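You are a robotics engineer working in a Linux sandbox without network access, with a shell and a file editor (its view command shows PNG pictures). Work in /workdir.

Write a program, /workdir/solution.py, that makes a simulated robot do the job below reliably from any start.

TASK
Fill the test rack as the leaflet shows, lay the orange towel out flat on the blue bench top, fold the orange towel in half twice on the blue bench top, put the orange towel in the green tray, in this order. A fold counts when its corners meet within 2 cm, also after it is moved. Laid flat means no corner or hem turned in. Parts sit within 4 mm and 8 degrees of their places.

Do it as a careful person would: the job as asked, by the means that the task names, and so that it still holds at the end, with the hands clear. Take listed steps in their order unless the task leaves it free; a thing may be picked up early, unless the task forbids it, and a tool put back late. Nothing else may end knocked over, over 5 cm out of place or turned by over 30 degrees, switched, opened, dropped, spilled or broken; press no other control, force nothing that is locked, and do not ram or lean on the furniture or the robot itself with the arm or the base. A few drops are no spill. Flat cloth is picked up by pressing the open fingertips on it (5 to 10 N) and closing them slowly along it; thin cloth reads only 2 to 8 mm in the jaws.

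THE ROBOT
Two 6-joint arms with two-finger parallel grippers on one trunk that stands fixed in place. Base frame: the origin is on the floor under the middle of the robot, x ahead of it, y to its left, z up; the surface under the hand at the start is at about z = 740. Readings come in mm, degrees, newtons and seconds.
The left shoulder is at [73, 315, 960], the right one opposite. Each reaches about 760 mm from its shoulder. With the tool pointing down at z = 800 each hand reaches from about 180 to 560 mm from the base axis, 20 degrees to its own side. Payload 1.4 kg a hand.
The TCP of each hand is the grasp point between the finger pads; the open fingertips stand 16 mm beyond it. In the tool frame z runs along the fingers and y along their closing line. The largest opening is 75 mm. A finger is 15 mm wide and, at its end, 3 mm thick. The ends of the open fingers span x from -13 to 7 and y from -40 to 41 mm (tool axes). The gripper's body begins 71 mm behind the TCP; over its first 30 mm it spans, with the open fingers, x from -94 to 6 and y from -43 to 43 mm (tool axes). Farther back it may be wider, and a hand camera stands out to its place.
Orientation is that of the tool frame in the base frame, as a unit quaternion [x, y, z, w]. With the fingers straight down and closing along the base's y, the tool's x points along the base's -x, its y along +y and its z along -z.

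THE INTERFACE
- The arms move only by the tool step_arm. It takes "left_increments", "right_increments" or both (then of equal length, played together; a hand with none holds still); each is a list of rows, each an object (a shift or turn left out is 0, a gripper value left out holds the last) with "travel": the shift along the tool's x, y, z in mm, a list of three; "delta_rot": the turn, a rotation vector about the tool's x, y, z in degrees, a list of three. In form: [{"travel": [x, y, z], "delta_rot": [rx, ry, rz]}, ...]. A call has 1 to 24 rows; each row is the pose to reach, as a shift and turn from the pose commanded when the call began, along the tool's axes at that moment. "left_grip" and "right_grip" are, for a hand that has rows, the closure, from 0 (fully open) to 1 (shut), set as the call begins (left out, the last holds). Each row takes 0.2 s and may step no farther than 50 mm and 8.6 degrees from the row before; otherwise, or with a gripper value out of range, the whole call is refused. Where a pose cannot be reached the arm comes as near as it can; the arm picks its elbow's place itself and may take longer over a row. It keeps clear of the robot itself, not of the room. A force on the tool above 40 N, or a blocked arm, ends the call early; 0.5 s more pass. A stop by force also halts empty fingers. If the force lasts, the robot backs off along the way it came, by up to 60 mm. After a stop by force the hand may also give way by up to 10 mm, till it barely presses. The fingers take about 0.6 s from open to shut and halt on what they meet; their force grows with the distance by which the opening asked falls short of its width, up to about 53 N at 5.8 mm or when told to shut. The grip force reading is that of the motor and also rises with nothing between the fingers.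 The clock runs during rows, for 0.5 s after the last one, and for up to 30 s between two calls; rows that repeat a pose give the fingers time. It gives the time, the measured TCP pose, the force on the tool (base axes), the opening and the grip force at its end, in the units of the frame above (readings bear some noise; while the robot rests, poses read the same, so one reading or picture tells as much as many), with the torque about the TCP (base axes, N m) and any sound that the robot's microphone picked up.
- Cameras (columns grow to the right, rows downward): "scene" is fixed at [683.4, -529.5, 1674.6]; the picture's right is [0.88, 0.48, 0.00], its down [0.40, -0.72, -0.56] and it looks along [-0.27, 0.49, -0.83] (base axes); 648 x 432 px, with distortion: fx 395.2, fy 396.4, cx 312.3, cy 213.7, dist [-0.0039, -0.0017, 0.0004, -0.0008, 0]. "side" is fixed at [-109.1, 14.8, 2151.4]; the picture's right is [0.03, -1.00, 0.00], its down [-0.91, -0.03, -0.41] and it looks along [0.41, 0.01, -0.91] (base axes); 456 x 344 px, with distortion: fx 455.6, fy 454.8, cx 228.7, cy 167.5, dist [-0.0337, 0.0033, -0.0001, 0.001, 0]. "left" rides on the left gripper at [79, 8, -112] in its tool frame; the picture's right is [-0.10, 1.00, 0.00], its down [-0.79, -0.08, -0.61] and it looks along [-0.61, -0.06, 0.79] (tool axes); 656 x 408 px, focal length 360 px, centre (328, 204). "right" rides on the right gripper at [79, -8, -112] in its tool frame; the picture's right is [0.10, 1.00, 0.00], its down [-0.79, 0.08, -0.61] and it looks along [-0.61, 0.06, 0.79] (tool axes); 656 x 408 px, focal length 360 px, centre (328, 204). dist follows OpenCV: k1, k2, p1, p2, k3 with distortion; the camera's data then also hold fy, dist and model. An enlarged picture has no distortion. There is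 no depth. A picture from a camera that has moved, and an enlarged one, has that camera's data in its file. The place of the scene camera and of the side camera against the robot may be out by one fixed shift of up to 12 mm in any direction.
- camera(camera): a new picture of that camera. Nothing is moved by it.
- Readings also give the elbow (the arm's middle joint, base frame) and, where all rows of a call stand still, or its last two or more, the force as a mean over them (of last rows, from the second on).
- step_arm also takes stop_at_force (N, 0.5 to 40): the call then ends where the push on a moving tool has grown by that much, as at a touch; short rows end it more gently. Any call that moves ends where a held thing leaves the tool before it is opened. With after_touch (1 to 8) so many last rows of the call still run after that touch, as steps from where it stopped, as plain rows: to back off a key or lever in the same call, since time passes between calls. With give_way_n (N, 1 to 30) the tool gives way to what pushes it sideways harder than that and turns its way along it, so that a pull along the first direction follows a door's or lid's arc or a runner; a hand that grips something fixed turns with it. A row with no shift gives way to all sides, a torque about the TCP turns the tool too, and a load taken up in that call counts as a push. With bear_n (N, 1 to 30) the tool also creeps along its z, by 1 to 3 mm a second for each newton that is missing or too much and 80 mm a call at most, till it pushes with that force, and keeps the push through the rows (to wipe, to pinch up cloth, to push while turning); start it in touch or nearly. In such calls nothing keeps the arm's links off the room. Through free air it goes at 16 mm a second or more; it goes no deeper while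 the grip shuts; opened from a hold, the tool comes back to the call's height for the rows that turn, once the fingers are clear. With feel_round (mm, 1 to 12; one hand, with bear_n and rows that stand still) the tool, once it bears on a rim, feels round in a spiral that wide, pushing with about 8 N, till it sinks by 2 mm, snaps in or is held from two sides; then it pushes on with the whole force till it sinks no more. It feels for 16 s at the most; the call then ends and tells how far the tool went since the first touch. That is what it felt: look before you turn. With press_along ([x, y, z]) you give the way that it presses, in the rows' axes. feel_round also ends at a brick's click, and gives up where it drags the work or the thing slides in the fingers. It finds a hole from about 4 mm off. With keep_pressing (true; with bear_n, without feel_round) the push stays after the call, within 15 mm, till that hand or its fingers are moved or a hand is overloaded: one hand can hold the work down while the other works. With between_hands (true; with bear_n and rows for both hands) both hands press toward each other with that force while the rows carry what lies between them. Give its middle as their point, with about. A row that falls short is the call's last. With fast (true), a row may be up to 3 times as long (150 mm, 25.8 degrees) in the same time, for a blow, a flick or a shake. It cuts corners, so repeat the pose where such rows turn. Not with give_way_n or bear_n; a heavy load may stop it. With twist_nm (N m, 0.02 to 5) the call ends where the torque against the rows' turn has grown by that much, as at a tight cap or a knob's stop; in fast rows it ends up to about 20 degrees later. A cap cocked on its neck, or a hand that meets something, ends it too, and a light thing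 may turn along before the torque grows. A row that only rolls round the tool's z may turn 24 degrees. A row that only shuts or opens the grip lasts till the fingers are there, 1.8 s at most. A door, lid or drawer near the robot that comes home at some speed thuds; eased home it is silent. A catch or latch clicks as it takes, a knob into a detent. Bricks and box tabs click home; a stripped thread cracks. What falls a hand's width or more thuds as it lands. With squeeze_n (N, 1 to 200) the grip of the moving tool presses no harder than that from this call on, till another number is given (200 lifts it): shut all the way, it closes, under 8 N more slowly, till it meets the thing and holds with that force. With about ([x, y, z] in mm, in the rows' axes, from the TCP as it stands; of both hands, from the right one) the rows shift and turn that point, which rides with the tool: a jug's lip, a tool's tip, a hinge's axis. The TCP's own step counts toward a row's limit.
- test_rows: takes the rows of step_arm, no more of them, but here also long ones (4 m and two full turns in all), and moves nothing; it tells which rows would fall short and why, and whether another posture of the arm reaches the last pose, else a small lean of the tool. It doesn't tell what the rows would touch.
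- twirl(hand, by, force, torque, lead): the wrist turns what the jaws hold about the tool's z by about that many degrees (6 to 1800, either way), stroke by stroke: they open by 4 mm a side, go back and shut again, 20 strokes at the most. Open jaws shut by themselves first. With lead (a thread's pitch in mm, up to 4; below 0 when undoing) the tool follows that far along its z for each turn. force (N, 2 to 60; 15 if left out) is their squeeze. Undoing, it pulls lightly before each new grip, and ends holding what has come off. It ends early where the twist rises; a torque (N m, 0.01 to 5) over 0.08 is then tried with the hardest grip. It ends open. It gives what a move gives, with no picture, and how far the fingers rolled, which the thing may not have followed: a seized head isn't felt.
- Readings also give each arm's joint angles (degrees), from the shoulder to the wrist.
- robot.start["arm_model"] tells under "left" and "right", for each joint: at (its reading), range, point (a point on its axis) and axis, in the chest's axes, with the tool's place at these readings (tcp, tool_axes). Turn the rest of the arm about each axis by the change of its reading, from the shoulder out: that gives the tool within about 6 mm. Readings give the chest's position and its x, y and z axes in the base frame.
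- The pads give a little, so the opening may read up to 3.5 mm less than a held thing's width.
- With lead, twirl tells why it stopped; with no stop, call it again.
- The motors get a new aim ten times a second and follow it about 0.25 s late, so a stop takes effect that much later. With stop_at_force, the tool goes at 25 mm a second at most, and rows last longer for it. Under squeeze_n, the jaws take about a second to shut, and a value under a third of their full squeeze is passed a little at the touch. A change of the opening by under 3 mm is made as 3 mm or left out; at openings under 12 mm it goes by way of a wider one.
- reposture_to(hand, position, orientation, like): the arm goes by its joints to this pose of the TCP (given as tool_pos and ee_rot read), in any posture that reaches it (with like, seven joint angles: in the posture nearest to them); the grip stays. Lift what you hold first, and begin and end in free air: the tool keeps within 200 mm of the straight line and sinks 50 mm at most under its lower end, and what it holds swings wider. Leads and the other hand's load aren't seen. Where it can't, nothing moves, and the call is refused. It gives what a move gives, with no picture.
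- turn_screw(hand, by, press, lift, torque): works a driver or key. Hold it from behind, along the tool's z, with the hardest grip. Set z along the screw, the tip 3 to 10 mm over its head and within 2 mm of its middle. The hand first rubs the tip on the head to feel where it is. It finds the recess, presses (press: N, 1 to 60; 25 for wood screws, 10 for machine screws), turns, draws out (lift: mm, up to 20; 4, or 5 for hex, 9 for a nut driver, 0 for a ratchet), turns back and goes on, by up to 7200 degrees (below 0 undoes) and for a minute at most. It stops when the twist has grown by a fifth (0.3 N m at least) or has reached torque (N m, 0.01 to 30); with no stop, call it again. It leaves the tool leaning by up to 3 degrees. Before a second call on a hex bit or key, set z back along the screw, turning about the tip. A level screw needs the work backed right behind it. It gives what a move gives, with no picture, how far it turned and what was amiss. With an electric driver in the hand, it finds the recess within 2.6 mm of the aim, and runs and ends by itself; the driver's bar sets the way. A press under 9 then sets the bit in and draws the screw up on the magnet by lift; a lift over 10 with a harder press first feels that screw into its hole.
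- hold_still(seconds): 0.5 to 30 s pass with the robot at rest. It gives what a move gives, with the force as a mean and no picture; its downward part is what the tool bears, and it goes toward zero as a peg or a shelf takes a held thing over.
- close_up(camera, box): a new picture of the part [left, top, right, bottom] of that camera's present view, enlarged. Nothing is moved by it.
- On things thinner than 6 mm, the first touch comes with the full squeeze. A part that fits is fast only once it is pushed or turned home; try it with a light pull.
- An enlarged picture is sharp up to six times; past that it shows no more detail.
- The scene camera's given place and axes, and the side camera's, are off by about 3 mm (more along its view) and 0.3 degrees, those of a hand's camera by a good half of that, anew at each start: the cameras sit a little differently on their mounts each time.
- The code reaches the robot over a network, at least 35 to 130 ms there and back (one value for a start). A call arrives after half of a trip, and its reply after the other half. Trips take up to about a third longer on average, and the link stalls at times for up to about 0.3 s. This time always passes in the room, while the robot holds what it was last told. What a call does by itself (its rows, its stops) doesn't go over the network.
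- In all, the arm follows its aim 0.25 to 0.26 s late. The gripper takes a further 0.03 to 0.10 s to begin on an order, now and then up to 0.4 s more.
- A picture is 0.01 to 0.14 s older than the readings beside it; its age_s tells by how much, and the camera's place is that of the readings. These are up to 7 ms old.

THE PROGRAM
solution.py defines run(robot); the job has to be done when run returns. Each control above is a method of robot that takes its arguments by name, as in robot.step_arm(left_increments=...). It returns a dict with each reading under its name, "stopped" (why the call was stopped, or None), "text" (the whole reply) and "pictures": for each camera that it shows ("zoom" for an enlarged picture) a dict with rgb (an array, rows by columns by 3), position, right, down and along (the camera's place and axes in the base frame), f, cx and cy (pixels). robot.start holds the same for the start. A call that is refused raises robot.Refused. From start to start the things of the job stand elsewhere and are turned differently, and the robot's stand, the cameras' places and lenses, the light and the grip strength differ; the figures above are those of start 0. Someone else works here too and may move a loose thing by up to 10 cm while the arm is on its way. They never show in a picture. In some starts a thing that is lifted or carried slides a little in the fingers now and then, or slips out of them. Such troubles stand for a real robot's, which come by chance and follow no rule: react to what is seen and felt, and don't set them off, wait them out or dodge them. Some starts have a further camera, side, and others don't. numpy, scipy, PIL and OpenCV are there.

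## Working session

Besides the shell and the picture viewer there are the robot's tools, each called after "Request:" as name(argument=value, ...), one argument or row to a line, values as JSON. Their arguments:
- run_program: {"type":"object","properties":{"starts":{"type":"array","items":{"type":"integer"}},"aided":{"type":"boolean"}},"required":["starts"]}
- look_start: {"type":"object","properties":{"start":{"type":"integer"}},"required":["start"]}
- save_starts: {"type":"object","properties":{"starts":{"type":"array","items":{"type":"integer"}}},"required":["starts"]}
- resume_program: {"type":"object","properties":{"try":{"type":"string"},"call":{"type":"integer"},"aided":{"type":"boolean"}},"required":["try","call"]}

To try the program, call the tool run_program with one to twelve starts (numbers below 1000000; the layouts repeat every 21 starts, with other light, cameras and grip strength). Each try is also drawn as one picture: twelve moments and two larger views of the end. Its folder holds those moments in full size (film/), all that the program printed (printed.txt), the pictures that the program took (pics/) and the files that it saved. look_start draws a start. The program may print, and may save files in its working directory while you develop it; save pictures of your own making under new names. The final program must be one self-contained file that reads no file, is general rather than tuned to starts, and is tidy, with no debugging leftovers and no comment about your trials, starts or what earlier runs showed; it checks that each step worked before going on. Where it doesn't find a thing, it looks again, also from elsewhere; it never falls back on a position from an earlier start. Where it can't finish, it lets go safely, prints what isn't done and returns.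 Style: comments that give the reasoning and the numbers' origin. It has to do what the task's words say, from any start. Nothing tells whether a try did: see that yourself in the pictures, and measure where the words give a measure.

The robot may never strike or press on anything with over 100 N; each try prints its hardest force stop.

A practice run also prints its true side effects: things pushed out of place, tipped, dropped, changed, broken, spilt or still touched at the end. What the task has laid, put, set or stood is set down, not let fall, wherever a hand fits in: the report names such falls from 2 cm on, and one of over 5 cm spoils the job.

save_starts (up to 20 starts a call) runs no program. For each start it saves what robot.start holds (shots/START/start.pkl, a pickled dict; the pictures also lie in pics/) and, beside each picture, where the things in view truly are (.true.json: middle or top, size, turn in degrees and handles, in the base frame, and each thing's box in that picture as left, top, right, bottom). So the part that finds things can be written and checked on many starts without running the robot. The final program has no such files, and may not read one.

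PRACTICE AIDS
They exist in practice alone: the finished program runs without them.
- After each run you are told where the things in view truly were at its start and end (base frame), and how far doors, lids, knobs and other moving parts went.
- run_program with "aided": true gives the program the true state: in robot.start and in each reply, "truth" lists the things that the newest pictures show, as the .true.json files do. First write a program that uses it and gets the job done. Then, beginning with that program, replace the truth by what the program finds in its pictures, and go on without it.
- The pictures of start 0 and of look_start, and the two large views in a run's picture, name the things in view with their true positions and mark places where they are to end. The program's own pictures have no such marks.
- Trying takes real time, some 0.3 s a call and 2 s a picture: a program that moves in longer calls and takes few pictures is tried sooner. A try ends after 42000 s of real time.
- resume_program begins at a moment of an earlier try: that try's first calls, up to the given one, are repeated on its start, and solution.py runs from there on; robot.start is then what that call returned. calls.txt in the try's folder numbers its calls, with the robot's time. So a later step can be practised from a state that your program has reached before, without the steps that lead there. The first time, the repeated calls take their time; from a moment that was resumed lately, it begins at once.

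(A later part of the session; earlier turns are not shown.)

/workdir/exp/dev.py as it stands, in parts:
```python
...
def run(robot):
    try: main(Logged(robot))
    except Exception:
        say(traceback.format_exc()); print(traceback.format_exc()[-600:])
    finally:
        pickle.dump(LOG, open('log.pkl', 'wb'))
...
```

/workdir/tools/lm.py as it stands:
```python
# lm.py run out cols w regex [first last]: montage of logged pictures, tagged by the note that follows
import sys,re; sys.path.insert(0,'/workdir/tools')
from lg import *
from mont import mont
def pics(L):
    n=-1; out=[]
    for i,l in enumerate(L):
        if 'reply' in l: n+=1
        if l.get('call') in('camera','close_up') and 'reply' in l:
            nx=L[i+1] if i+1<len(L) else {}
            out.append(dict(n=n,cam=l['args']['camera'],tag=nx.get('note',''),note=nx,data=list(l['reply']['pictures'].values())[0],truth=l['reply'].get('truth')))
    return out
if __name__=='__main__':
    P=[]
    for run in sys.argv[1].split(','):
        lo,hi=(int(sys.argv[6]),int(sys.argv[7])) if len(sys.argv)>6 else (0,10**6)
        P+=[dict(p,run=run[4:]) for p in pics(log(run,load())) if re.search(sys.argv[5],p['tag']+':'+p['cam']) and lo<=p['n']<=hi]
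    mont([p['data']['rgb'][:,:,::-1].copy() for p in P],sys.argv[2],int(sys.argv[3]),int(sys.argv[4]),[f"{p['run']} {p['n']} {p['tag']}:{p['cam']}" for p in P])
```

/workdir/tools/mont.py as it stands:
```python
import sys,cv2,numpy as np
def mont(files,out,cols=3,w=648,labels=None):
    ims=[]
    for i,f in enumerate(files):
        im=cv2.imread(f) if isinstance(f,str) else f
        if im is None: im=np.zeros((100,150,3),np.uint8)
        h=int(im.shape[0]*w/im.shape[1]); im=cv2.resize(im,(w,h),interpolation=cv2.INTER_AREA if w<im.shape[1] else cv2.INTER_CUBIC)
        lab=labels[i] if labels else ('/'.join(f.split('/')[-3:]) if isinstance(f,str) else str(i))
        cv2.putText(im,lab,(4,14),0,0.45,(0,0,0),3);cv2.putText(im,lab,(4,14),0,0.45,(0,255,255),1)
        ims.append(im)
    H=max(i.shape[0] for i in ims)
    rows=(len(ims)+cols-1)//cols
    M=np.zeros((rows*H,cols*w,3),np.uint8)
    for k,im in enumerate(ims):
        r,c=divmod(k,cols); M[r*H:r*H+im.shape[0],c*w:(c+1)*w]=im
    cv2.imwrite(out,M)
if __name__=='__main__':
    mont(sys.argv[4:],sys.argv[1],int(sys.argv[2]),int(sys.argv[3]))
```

Request:
run_program(
  starts=[0,1,3,7,9,5,13,10],
  aided=true,
)

```text
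start 0: the program ran to its end; ended at 186 s after 86 calls; force stops 0; side effects: kit acidity on the floor; kit vial on the floor; kit ammonia on the floor; kit vial on the floor; kit nitrite on the floor; kit vial on the floor; picture: runs/010_start0/film.png
truly, at the start (base frame, mm): acidity test bottle middle [392.0, 314.0, 776.0], turned -128.0 degrees; sample vial middle [426.0, 520.0, 770.0], turned -171.0 degrees; ammonia test bottle middle [397.0, 372.0, 776.0], turned 100.0 degrees; sample vial middle [285.0, 208.0, 770.0], turned -103.0 degrees; nitrite test bottle middle [321.0, 422.0, 776.0], turned -164.0 degrees; sample vial middle [501.0, 118.0, 770.0], turned 124.0 degrees; sample cup middle [360.0, 111.0, 765.0], turned 174.0 degrees; orange towel middle [586.0, 337.0, 762.0], its own corners [[588.0, 374.0, 743.0], [655.0, 268.0, 744.0], [582.0, 230.0, 769.0], [496.0, 429.0, 743.0]], 29% lying open; blue bench top top [615.0, -10.0, 740.0], turned -90.0 degrees; green tray top [530.0, -350.0, 744.0], turned -90.0 degrees; test rack middle [345.0, -330.0, 754.0], turned -90.0 degrees
truly, at the end (base frame, mm): sample vial middle [116.0, 776.0, 30.0], turned -20.0 degrees; sample vial middle [419.0, 257.0, 10.0], turned -102.0 degrees; orange towel middle [588.0, 338.0, 759.0], its own corners [[590.0, 374.0, 743.0], [664.0, 272.0, 744.0], [580.0, 232.0, 749.0], [496.0, 429.0, 743.0]], 30% lying open; blue bench top top [615.0, -10.0, 740.0], turned -90.0 degrees; green tray top [530.0, -350.0, 744.0], turned -90.0 degrees; test rack middle [345.0, -330.0, 754.0], turned -90.0 degrees; test kit leaflet middle [804.0, -45.0, 873.0], turned -81.0 degrees; towel tray middle [530.0, -350.0, 755.0], turned -90.0 degrees
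run
    try: main(Logged(robot))
         ~~~~^^^^^^^^^^^^^^^
  File "solution.py", line 1878, in main
    spread(bench, place, see_towel(bench, ['left']))
    ~~~~~~^^^^^^^^^^^^^^^^^^^^^^^^^^^^^^^^^^^^^^^^^^
  File "solution.py", line 1779, in spread
    pinch(bench, "left", outline, near)
    ~~~~~^^^^^^^^^^^^^^^^^^^^^^^^^^^^^^
  File "solution.py", line 1714, in pinch
    check_pinch(rig, [hand])
    ~~~~~~~~~~~^^^^^^^^^^^^^
  File "solution.py", line 1720, in check_pinch
    raise Trouble(f"the {hand} hand does not hold the towel")
<run_path>.Trouble: the left hand does not hold the towel

start 1: the program ran to its end; ended at 190 s after 88 calls; force stops 0; side effects: kit acidity on the floor; kit vial on the floor; kit ammonia on the floor; kit vial on the floor; kit nitrite on the floor; kit vial on the floor; picture: runs/010_start1/film.png
truly, at the start (base frame, mm): acidity test bottle middle [476.0, 260.0, 776.0], turned 53.0 degrees; sample vial middle [406.0, 388.0, 770.0], turned -119.0 degrees; ammonia test bottle middle [444.0, 504.0, 776.0], turned -142.0 degrees; sample vial middle [396.0, 260.0, 770.0], turned -59.0 degrees; nitrite test bottle middle [482.0, 328.0, 776.0], turned -44.0 degrees; sample vial middle [426.0, 136.0, 770.0], turned 92.0 degrees; sample cup middle [548.0, 113.0, 765.0], turned -94.0 degrees; orange towel middle [693.0, 331.0, 762.0], its own corners [[704.0, 366.0, 743.0], [755.0, 250.0, 744.0], [684.0, 229.0, 778.0], [619.0, 435.0, 744.0]], 28% lying open; blue bench top top [715.0, -10.0, 740.0], turned -90.0 degrees; green tray top [630.0, -350.0, 744.0], turned -90.0 degrees; test rack middle [445.0, -330.0, 754.0], turned -90.0 degrees
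truly, at the end (base frame, mm): ammonia test bottle middle [449.0, 288.0, 13.0], turned 37.0 degrees; nitrite test bottle middle [407.0, 471.0, 13.0], turned -138.0 degrees; orange towel middle [472.0, 192.0, 758.0], its own corners [[493.0, 114.0, 743.0], [434.0, 40.0, 745.0], [492.0, 267.0, 743.0], [433.0, 185.0, 752.0]], 29% lying open; blue bench top top [715.0, -10.0, 740.0], turned -90.0 degrees; green tray top [630.0, -350.0, 744.0], turned -90.0 degrees; test rack middle [445.0, -330.0, 754.0], turned -90.0 degrees; test kit leaflet middle [872.0, 9.0, 873.0], turned -94.0 degrees

    try: main(Logged(robot))
         ~~~~^^^^^^^^^^^^^^^
  File "solution.py", line 1878, in main
    spread(bench, place, see_towel(bench, ['left']))
    ~~~~~~^^^^^^^^^^^^^^^^^^^^^^^^^^^^^^^^^^^^^^^^^^
  File "solution.py", line 1784, in spread
    pinch(bench, "right", outline, near)
    ~~~~~^^^^^^^^^^^^^^^^^^^^^^^^^^^^^^^
  File "solution.py", line 1714, in pinch
    check_pinch(rig, [hand])
    ~~~~~~~~~~~^^^^^^^^^^^^^
  File "solution.py", line 1720, in check_pinch
    raise Trouble(f"the {hand} hand does not hold the towel")
<run_path>.Trouble: the right hand does not hold the towel

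start 3: the program ran to its end; ended at 196 s after 91 calls; force stops 0; side effects: kit acidity on the floor; kit vial on the floor; kit ammonia on the floor; kit vial on the floor; kit nitrite on the floor; kit vial on the floor; picture: runs/010_start3/film.png
truly, at the start (base frame, mm): acidity test bottle middle [320.0, 118.0, 776.0], turned 98.0 degrees; sample vial middle [312.0, 366.0, 770.0], turned -126.0 degrees; ammonia test bottle middle [368.0, 273.0, 776.0], turned -117.0 degrees; sample vial middle [250.0, 183.0, 770.0], turned 18.0 degrees; nitrite test bottle middle [246.0, 306.0, 776.0], turned 120.0 degrees; sample vial middle [360.0, 526.0, 770.0], turned 39.0 degrees; sample cup middle [266.0, 545.0, 765.0], turned -128.0 degrees; orange towel middle [521.0, 330.0, 762.0], its own corners [[524.0, 367.0, 743.0], [600.0, 263.0, 743.0], [531.0, 225.0, 767.0], [423.0, 412.0, 743.0]], 28% lying open; blue bench top top [565.0, 40.0, 740.0], turned -90.0 degrees; green tray top [480.0, -300.0, 744.0], turned -90.0 degrees; test rack middle [295.0, -280.0, 754.0], turned -90.0 degrees; towel tray middle [480.0, -300.0, 755.0], turned -90.0 degrees
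truly, at the end (base frame, mm): ammonia test bottle middle [195.0, 406.0, 13.0], turned 15.0 degrees; orange towel middle [383.0, 197.0, 755.0], its own corners [[404.0, 200.0, 743.0], [382.0, -11.0, 746.0], [376.0, 169.0, 744.0], [339.0, 286.0, 743.0]], 42% lying open; blue bench top top [565.0, 40.0, 740.0], turned -90.0 degrees; green tray top [480.0, -300.0, 744.0], turned -90.0 degrees; test rack middle [295.0, -280.0, 754.0], turned -90.0 degrees; towel tray middle [480.0, -300.0, 755.0], turned -90.0 degrees; test kit leaflet middle [751.0, -10.0, 873.0], turned -77.0 degrees
6, in carry
    bench.rig.play({hand: eased(path)[1:] for hand, path in paths.items()}, **options)
    ~~~~~~~~~~~~~~^^^^^^^^^^^^^^^^^^^^^^^^^^^^^^^^^^^^^^^^^^^^^^^^^^^^^^^^^^^^^^^^^^^^
  File "solution.py", line 586, in play
    self.send(arms, rows[first:first + 24], options)
    ~~~~~~~~~^^^^^^^^^^^^^^^^^^^^^^^^^^^^^^^^^^^^^^^
  File "solution.py", line 602, in send
    raise Trouble(f"a move ended early: {self.reply['stopped'] or 'out of reach'}")
<run_path>.Trouble: a move ended early: stopped in row 6 (right hand): the held thing left the tool; the commanded pose is now the measured one

start 7: the program ran to its end; ended at 284 s after 127 calls; force stops 0; side effects: kit acidity on the floor; kit vial on the floor; kit ammonia on the floor; kit vial on the floor; kit nitrite on the floor; kit vial on the floor; picture: runs/010_start7/film.png
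truly, at the start (base frame, mm): acidity test bottle middle [392.0, 423.0, 776.0], turned -3.0 degrees; sample vial middle [344.0, 184.0, 770.0], turned -156.0 degrees; ammonia test bottle middle [473.0, 205.0, 776.0], turned -54.0 degrees; sample vial middle [558.0, 615.0, 770.0], turned -9.0 degrees; nitrite test bottle middle [386.0, 126.0, 776.0], turned -167.0 degrees; sample vial middle [523.0, 502.0, 770.0], turned 45.0 degrees; sample cup middle [355.0, 370.0, 765.0], turned 155.0 degrees; orange towel middle [573.0, 321.0, 762.0], its own corners [[575.0, 358.0, 743.0], [651.0, 258.0, 743.0], [594.0, 215.0, 750.0], [477.0, 400.0, 743.0]], 30% lying open; blue bench top top [665.0, 40.0, 740.0], turned -90.0 degrees; green tray top [580.0, -300.0, 744.0], turned -90.0 degrees; test rack middle [395.0, -280.0, 754.0], turned -90.0 degrees
truly, at the end (base frame, mm): orange towel middle [429.0, 51.0, 750.0], its own corners [[326.0, 190.0, 769.0], [352.0, -161.0, 744.0], [311.0, 81.0, 743.0], [552.0, 221.0, 743.0]], 54% lying open; blue bench top top [665.0, 40.0, 740.0], turned -90.0 degrees; green tray top [580.0, -300.0, 744.0], turned -90.0 degrees; test rack middle [395.0, -280.0, 754.0], turned -90.0 degrees

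start 9: the program ran to its end; ended at 253 s after 130 calls; force stops 0; side effects: kit acidity on the floor; kit vial on the floor; kit ammonia on the floor; kit vial on the floor; kit nitrite on the floor; kit vial on the floor; picture: runs/010_start9/film.png
truly, at the start (base frame, mm): acidity test bottle middle [422.0, 537.0, 776.0], turned -66.0 degrees; sample vial middle [350.0, 457.0, 770.0], turned -60.0 degrees; ammonia test bottle middle [505.0, 534.0, 776.0], turned -121.0 degrees; sample vial middle [348.0, 148.0, 770.0], turned 41.0 degrees; nitrite test bottle middle [523.0, 188.0, 776.0], turned -74.0 degrees; sample vial middle [451.0, 277.0, 770.0], turned -173.0 degrees; sample cup middle [385.0, 285.0, 765.0], turned 109.0 degrees; orange towel middle [598.0, 319.0, 761.0], its own corners [[591.0, 348.0, 742.0], [681.0, 266.0, 744.0], [616.0, 220.0, 774.0], [487.0, 381.0, 743.0]], 28% lying open; blue bench top top [665.0, 40.0, 740.0], turned -90.0 degrees; green tray top [580.0, -300.0, 744.0], turned -90.0 degrees; test rack middle [395.0, -280.0, 754.0], turned -90.0 degrees
truly, at the end (base frame, mm): acidity test bottle middle [237.0, 683.0, 13.0], turned 12.0 degrees; ammonia test bottle middle [302.0, 405.0, 13.0], turned 175.0 degrees; sample vial middle [238.0, 534.0, 10.0], turned -159.0 degrees; nitrite test bottle middle [132.0, 357.0, 13.0], turned 173.0 degrees; sample vial middle [178.0, 723.0, 10.0], turned -14.0 degrees; sample cup middle [201.0, 585.0, 17.0], turned 139.0 degrees; orange towel middle [411.0, 24.0, 751.0], its own corners [[348.0, -122.0, 744.0], [315.0, -94.0, 749.0], [320.0, 166.0, 745.0], [574.0, -59.0, 754.0]], 55% lying open; blue bench top top [665.0, 40.0, 740.0], turned -90.0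 degrees; green tray top [580.0, -300.0, 744.0], turned -90.0 degrees; test rack middle [395.0, -280.0, 754.0], turned -90.0 degrees

start 5: the program ran to its end; ended at 247 s after 114 calls; force stops 0; side effects: kit acidity on the floor; kit vial on the floor; kit ammonia on the floor; kit vial on the floor; kit nitrite on the floor; kit vial on the floor; picture: runs/010_start5/film.png
truly, at the start (base frame, mm): acidity test bottle middle [274.0, 206.0, 776.0], turned 4.0 degrees; sample vial middle [358.0, 500.0, 770.0], turned -143.0 degrees; ammonia test bottle middle [393.0, 420.0, 776.0], turned 23.0 degrees; sample vial middle [388.0, 197.0, 770.0], turned -143.0 degrees; nitrite test bottle middle [326.0, 398.0, 776.0], turned -82.0 degrees; sample vial middle [452.0, 145.0, 770.0], turned 159.0 degrees; sample cup middle [391.0, 123.0, 765.0], turned -116.0 degrees; orange towel middle [486.0, 238.0, 761.0], its own corners [[498.0, 267.0, 743.0], [546.0, 149.0, 743.0], [466.0, 154.0, 799.0], [413.0, 343.0, 743.0]], 31% lying open; blue bench top top [615.0, -10.0, 740.0], turned -90.0 degrees; green tray top [530.0, -350.0, 744.0], turned -90.0 degrees; test rack middle [345.0, -330.0, 754.0], turned -90.0 degrees
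truly, at the end (base frame, mm): sample vial middle [90.0, 750.0, 10.0], turned -25.0 degrees; nitrite test bottle middle [275.0, 751.0, 13.0], turned -132.0 degrees; sample vial middle [312.0, 61.0, 10.0], turned -11.0 degrees; sample cup middle [302.0, 546.0, 17.0], turned 65.0 degrees; orange towel middle [479.0, 51.0, 749.0], its own corners [[496.0, -80.0, 803.0], [321.0, 163.0, 749.0], [532.0, 285.0, 743.0], [387.0, -83.0, 743.0]], 57% lying open; blue bench top top [615.0, -10.0, 740.0], turned -90.0 degrees; green tray top [530.0, -350.0, 744.0], turned -90.0 degrees; towel tray middle [530.0, -350.0, 755.0], turned -90.0 degrees; test rack middle [345.0, -330.0, 754.0], turned -90.0 degrees; test kit leaflet middle [813.0, 9.0, 873.0], turned -84.0 degrees
56, in carry
    bench.rig.play({hand: eased(path)[1:] for hand, path in paths.items()}, **options)
    ~~~~~~~~~~~~~~^^^^^^^^^^^^^^^^^^^^^^^^^^^^^^^^^^^^^^^^^^^^^^^^^^^^^^^^^^^^^^^^^^^^
  File "solution.py", line 586, in play
    self.send(arms, rows[first:first + 24], options)
    ~~~~~~~~~^^^^^^^^^^^^^^^^^^^^^^^^^^^^^^^^^^^^^^^
  File "solution.py", line 602, in send
    raise Trouble(f"a move ended early: {self.reply['stopped'] or 'out of reach'}")
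<run_path>.Trouble: a move ended early: stopped in row 4 (left hand): the held thing left the tool; the commanded pose is now the measured one

start 13: the program ran to its end; ended at 137 s after 61 calls; force stops 0; side effects: kit acidity on the floor; kit vial on the floor; kit ammonia on the floor; kit vial on the floor; kit nitrite on the floor; kit cup on the floor; picture: runs/010_start13/film.png
truly, at the start (base frame, mm): acidity test bottle middle [400.0, 319.0, 776.0], turned -92.0 degrees; sample vial middle [218.0, 647.0, 770.0], turned 97.0 degrees; ammonia test bottle middle [263.0, 638.0, 776.0], turned 92.0 degrees; sample vial middle [317.0, 596.0, 770.0], turned 66.0 degrees; nitrite test bottle middle [266.0, 244.0, 776.0], turned 164.0 degrees; sample vial middle [194.0, 238.0, 770.0], turned 86.0 degrees; sample cup middle [279.0, 416.0, 765.0], turned -15.0 degrees; orange towel middle [446.0, 458.0, 762.0], its own corners [[443.0, 495.0, 743.0], [523.0, 397.0, 744.0], [455.0, 357.0, 777.0], [343.0, 534.0, 743.0]], 27% lying open; blue bench top top [515.0, 190.0, 740.0], turned -90.0 degrees; green tray top [430.0, -150.0, 744.0], turned -90.0 degrees; test rack middle [245.0, -130.0, 754.0], turned -90.0 degrees; towel tray middle [430.0, -150.0, 755.0], turned -90.0 degrees
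truly, at the end (base frame, mm): acidity test bottle middle [84.0, 682.0, 13.0], turned 166.0 degrees; sample vial middle [-194.0, 553.0, 10.0], turned 149.0 degrees; ammonia test bottle middle [96.0, 441.0, 36.0], turned 94.0 degrees; sample vial middle [-223.0, 559.0, 22.0], turned -83.0 degrees; nitrite test bottle middle [65.0, 452.0, 12.0], turned 108.0 degrees; sample vial middle [194.0, 238.0, 770.0], turned 86.0 degrees; sample cup middle [140.0, 763.0, 25.0], turned -33.0 degrees; orange towel middle [446.0, 458.0, 762.0], its own corners [[443.0, 495.0, 743.0], [523.0, 397.0, 744.0], [455.0, 357.0, 777.0], [343.0, 534.0, 743.0]], 27% lying open; blue bench top top [515.0, 190.0, 740.0], turned -90.0 degrees; green tray top [430.0, -150.0, 744.0], turned -90.0 degrees; test strip pack middle [230.0, -845.0, 756.0], turned -89.0 degrees; barley pellet pack middle [315.0, -845.0, 759.0], turned -89.0 degrees; liner patch pack middle [400.0, -845.0, 753.0], turned -91.0 degrees; lily food pack middle [485.0, -845.0, 758.0], turned -92.0 degrees
1)
    ~~~~~^^^^^^^^^^^^^^^^^^^^^^^^^^^^^^^^^^^^^^^^^^^^^^^^
  File "solution.py", line 1656, in carry
    bench.rig.play({hand: eased(path)[1:] for hand, path in paths.items()}, **options)
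    ~~~~~~~~~~~~~~^^^^^^^^^^^^^^^^^^^^^^^^^^^^^^^^^^^^^^^^^^^^^^^^^^^^^^^^^^^^^^^^^^^^
  File "solution.py", line 586, in play
    self.send(arms, rows[first:first + 24], options)
    ~~~~~~~~~^^^^^^^^^^^^^^^^^^^^^^^^^^^^^^^^^^^^^^^
  File "solution.py", line 602, in send
    raise Trouble(f"a move ended early: {self.reply['stopped'] or 'out of reach'}")
<run_path>.Trouble: a move ended early: out of reach

start 10: the program ran to its end; ended at 123 s after 62 calls; force stops 0; side effects: kit vial on the floor; kit ammonia on the floor; kit vial on the floor; kit nitrite on the floor; kit vial on the floor; kit cup on the floor; picture: runs/010_start10/film.png
truly, at the start (base frame, mm): acidity test bottle middle [225.0, 126.0, 776.0], turned -117.0 degrees; sample vial middle [259.0, 460.0, 770.0], turned 159.0 degrees; ammonia test bottle middle [340.0, 409.0, 776.0], turned -32.0 degrees; sample vial middle [253.0, 317.0, 770.0], turned 8.0 degrees; nitrite test bottle middle [441.0, 515.0, 776.0], turned 59.0 degrees; sample vial middle [461.0, 207.0, 770.0], turned 161.0 degrees; sample cup middle [351.0, 296.0, 765.0], turned 107.0 degrees; orange towel middle [511.0, 342.0, 761.0], its own corners [[515.0, 373.0, 743.0], [585.0, 258.0, 743.0], [536.0, 230.0, 759.0], [428.0, 428.0, 743.0]], 29% lying open; blue bench top top [565.0, 40.0, 740.0], turned -90.0 degrees; green tray top [480.0, -300.0, 744.0], turned -90.0 degrees; test rack middle [295.0, -280.0, 754.0], turned -90.0 degrees; towel tray middle [480.0, -300.0, 755.0], turned -90.0 degrees
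truly, at the end (base frame, mm): acidity test bottle middle [225.0, 126.0, 776.0], turned -117.0 degrees; sample vial middle [583.0, 923.0, 10.0], turned 16.0 degrees; ammonia test bottle middle [221.0, 493.0, 13.0], turned 38.0 degrees; sample vial middle [17.0, 842.0, 10.0], turned 119.0 degrees; nitrite test bottle middle [333.0, 173.0, 13.0], turned 25.0 degrees; sample vial middle [56.0, 736.0, 10.0], turned -126.0 degrees; sample cup middle [-170.0, 1089.0, 17.0], turned -71.0 degrees; orange towel middle [511.0, 342.0, 761.0], its own corners [[515.0, 373.0, 743.0], [585.0, 258.0, 743.0], [536.0, 230.0, 759.0], [428.0, 428.0, 743.0]], 29% lying open; green tray top [480.0, -300.0, 744.0], turned -90.0 degrees; test rack middle [295.0, -280.0, 754.0], turned -90.0 degrees; towel tray middle [480.0, -300.0, 755.0], turned -90.0 degrees
1)
    ~~~~~^^^^^^^^^^^^^^^^^^^^^^^^^^^^^^^^^^^^^^^^^^^^^^^^
  File "solution.py", line 1656, in carry
    bench.rig.play({hand: eased(path)[1:] for hand, path in paths.items()}, **options)
    ~~~~~~~~~~~~~~^^^^^^^^^^^^^^^^^^^^^^^^^^^^^^^^^^^^^^^^^^^^^^^^^^^^^^^^^^^^^^^^^^^^
  File "solution.py", line 586, in play
    self.send(arms, rows[first:first + 24], options)
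    ~~~~~~~~~^^^^^^^^^^^^^^^^^^^^^^^^^^^^^^^^^^^^^^^
  File "solution.py", line 602, in send
    raise Trouble(f"a move ended early: {self.reply['stopped'] or 'out of reach'}")
<run_path>.Trouble: a move ended early: out of reach
```

```bash
cd /workdir; sed -i 's/say(traceback.format_exc()); print(traceback.format_exc()\[-600:\])/say(traceback.format_exc()[-900:]); print(traceback.format_exc().splitlines()[-1][:150])/' exp/dev.py; for s in 0 1 3 7 9 5; do echo == $s; grep '^\[' runs/010_start$s/say.txt | grep -v "rack\|Traceback" | cut -c1-190; done; python3 tools/lm.py 010_start7,010_start9,010_start5 v/a.png 7 280 'snap'
```

```text
== 0
[67 148s] place [415.   0. 740.] DROP 12 first 2
[83 180s]   press [('left', np.float64(8.4), 19, array([-7.1, -0.6, 10.1]))]
[84 181s]   press [('left', np.float64(1.8), 19, array([ 1.1, -1.5,  2.7]))]
[86 186s] pinch left [566.4 258. ] in 69 yaw -111 lean 10 w 0.0 0.0
== 1
[64 138s] place [505.   0. 740.] DROP 12 first 1
[71 148s]   press [('left', np.float64(-9.3), 22, array([0.6, 1.2, 6.1]))]
[72 150s]   press [('left', np.float64(-1.6), 22, array([-11.7,   0.2,   8.8]))]
[74 155s] pinch left [601. 311.] in 4 yaw 4 lean 16 w 5.3 5.3
[76 160s] snap hang [[485, -57, 864], [492, -179, 903], [455, -96, 1039], [444, -167, 991]] 0.14 w [4.3, 75.0] wall 586
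[79 170s] snap laid [[493, 112, 743], [434, 39, 743], [492, 266, 743], [433, 185, 752]] 0.3 w [4.3, 75.0] wall 736
[86 181s]   press [('right', np.float64(-2.6), 20, array([1.7, 1. , 9.8]))]
[88 190s] pinch right [433.   46.5] in 65 yaw 65 lean 16 w 0.0 0.0
== 3
[66 142s] place [405.  30. 740.] DROP 25 first 0
[73 151s]   press [('left', np.float64(-3.6), 11, array([ 1.7, -0.1,  5.5]))]
[74 153s]   press [('left', np.float64(-0.4), 11, array([1.3, 0. , 7.7]))]
[76 158s] pinch left [414.7 372. ] in 4 yaw 4 lean 0 w 4.2 4.2
[78 163s] snap hang [[438, -23, 955], [405, -157, 835], [377, -32, 917], [375, -65, 1076]] 0.15 w [3.9, 75.0] wall 560
[81 172s] snap laid [[404, 200, 743], [379, -9, 746], [376, 168, 744], [340, 286, 743]] 0.43 w [3.8, 75.0] wall 634
[89 187s]   press [('right', np.float64(-1.2), 14, array([-2.3, -2.1,  7.7]))]
== 7
[69 151s] place [465.  35. 740.] DROP 12 first 0
[76 161s]   press [('left', np.float64(-2.8), 13, array([0. , 1.1, 7.4]))]
[78 165s] pinch left [467.2 361. ] in 2 yaw 2 lean 0 w 3.8 3.8
[80 170s] snap hang [[508, -27, 936], [463, -157, 845], [440, -35, 928], [437, -54, 1061]] 0.16 w [3.8, 74.9] wall 569
[83 180s] snap laid [[485, 216, 743], [475, 9, 746], [427, 186, 744], [396, 316, 743]] 0.42 w [3.8, 74.9] wall 643
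[95 212s]   press [('right', np.float64(-1.0), 20, array([-0.4, -1.1,  7.8]))]
[97 221s] pinch right [473.   14.5] in 103 yaw -67 lean 10 w 3.8 3.8
[99 226s] snap hang [[347, 180, 775], [317, -58, 1030], [307, 71, 845], [287, 272, 916]] 0.17 w [3.8, 3.5] wall 1358
[101 232s] snap laid [[370, 178, 743], [599, -58, 781], [420, 62, 743], [507, 268, 756]] 0.51 w [3.8, 3.5] wall 1433
[110 245s]   press [('left', np.float64(-2.5), 9, array([-0.9,  1. ,  8.1]))]
[112 253s] pinch left [369. 179.] in -5 yaw -5 lean 0 w 4.5 4.5
[114 258s] snap hang [[623, 180, 1036], [652, -79, 1059], [575, 76, 971], [690, 235, 838]] 0.26 w [4.2, 3.5] wall 1718
[117 266s] snap laid [[319, 186, 757], [353, -84, 762], [311, 81, 743], [552, 221, 743]] 0.5 w [4.2, 3.8] wall 1802
[123 279s] snap end [[326, 190, 769], [352, -161, 744], [311, 81, 743], [552, 221, 743]] 0.54 w [49.7, 50.4] wall 1854
[127 284s] ((454.58465576171875, 16.32305908203125), (284.03955078125, 373.0964660644531), 7.125016689300537) 62656
== 9
[66 134s] place [465.  35. 740.] DROP 25 first 1
[73 144s]   press [('left', np.float64(0.8), 16, array([ 1.7, -0.6,  9.9]))]
[75 148s] pinch left [514.4 276. ] in 36 yaw 36 lean 8 w 6.5 5.3
[77 153s] snap hang [[514, -102, 933], [448, -88, 919], [425, -24, 1012], [456, -57, 1011]] 0.12 w [4.3, 75.0] wall 537
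[80 163s] snap laid [[551, 121, 747], [497, 79, 743], [335, 212, 743], [422, 212, 743]] 0.31 w [4.3, 75.0] wall 632
[92 182s]   press [('right', np.float64(2.2), 25, array([-9.2, -7.2,  8.9]))]
[94 187s] pinch right [503.  85.] in 92 yaw 92 lean 40 w 5.0 5.0
[96 191s] snap hang [[328, -107, 992], [301, -108, 1023], [303, 95, 860], [343, 121, 871]] 0.17 w [4.3, 4.7] wall 1088
[98 196s] snap laid [[615, -108, 754], [582, -107, 770], [454, 99, 743], [474, 124, 743]] 0.29 w [4.3, 4.7] wall 1166
[113 220s]   press [('left', np.float64(-0.9), 15, array([-5.5,  1.7,  9.6]))]
[115 224s] pinch left [457.  97.] in -3 yaw -3 lean 8 w 3.7 3.4
[117 228s] snap hang [[635, -109, 1028], [635, -97, 1026], [623, 162, 1036], [664, -52, 829]] 0.17 w [3.4, 4.7] wall 1511
[120 236s] snap laid [[347, -115, 743], [328, -102, 758], [323, 164, 769], [574, -59, 754]] 0.51 w [3.4, 4.7] wall 1619
[126 248s] snap end [[348, -122, 744], [315, -94, 749], [320, 166, 745], [574, -59, 754]] 0.55 w [49.6, 50.5] wall 1650
[130 253s] ((426.4027099609375, 34.11622619628906), (267.423828125, 288.53076171875), 8.972625732421875) 60540
== 5
[65 142s] place [415.   0. 740.] DROP 25 first 2
[73 158s]   press [('left', np.float64(-4.1), 14, array([-3. ,  1.9,  7.2]))]
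[74 160s]   press [('left', np.float64(-0.9), 14, array([-3.5,  0.6,  8.6]))]
[76 164s] pinch left [461. 117.] in 75 yaw -105 lean 0 w 4.2 4.2
[79 171s] snap hang [[288, -27, 744], [376, -35, 943], [384, -107, 1190], [401, -162, 803]] 0.11 w [4.0, 75.0] wall 616
[82 181s] snap laid [[269, 9, 745], [409, 195, 743], [399, 306, 778], [414, 30, 744]] 0.34 w [4.0, 75.0] wall 731
[95 208s]   press [('right', np.float64(5.1), 10, array([-0.3, -0.9,  9.8]))]
[96 209s]   press [('right', np.float64(1.6), 10, array([1.7, 0.8, 2.8]))]
[98 214s] pinch right [331.  -55.5] in 113 yaw 113 lean 0 w 4.2 4.2
[100 218s] snap hang [[206, -65, 1014], [239, 182, 825], [277, 230, 1039], [259, -72, 850]] 0.19 w [4.0, 3.4] wall 1176
[102 223s] snap laid [[492, -75, 799], [326, 166, 749], [565, 229, 784], [384, -81, 743]] 0.55 w [4.0, 3.4] wall 1232
[111 240s]   press [('left', np.float64(-4.1), 7, array([-0.9, -0.4,  4.9]))]
[112 242s]   press [('left', np.float64(-0.8), 7, array([-3.5,  0. ,  7.9]))]
```

View /workdir/v/a.png

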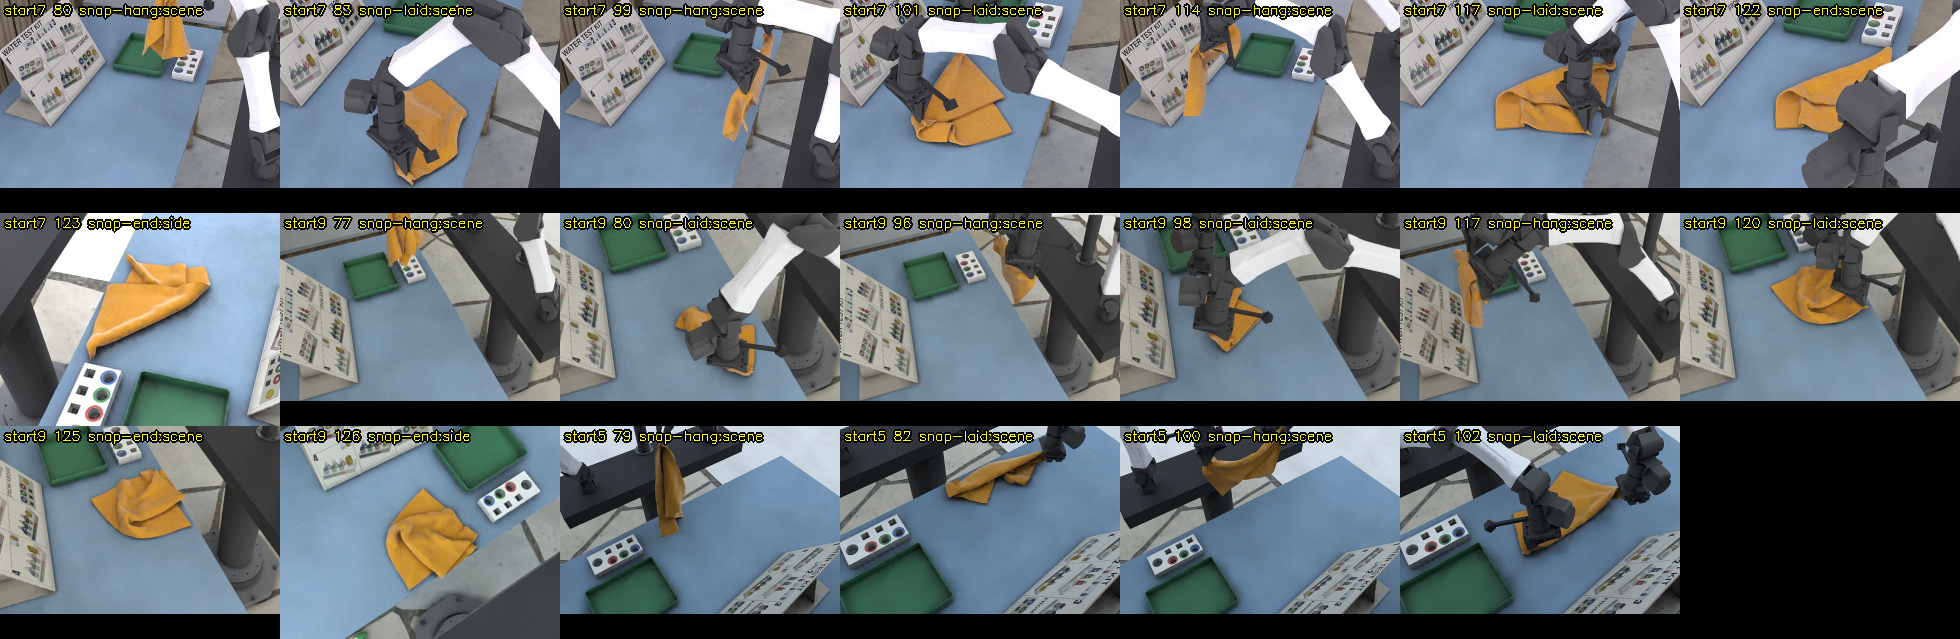

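```bash
cd /workdir && ls && ls runs src exp && wc -l src/*.py
```

```text
__pycache__
build.sh
exp
pics
runs
shots
solution.py
src
start0
tools
v
exp:
base.py
dev.py
e1.py
e2.py
e3.py
e4.py
rackfit.py
t1.py
tw.py

runs:
003_start0
004_start0
005_start0
005_start14
005_start3
005_start4
006_start1
006_start13
006_start17
006_start2
006_start24
006_start30
006_start5
006_start8
007_start1
008_start0
008_start2
009_start1
009_start10
009_start11
009_start12
009_start13
009_start3
009_start4
009_start5
009_start6
009_start7
009_start8
009_start9
010_start0
010_start1
010_start10
010_start13
010_start3
010_start5
010_start7
010_start9

src:
00_head.py
10_vision.py
20_motion.py
30_calibrate.py
40_items.py
50_bench.py
60_rack.py
70_cloth.py
80_towel.py
90_run.py
  170 src/00_head.py
  257 src/10_vision.py
  277 src/20_motion.py
   66 src/30_calibrate.py
  149 src/40_items.py
  344 src/50_bench.py
  273 src/60_rack.py
  211 src/70_cloth.py
   54 src/80_towel.py
    6 src/90_run.py
 1807 total
```

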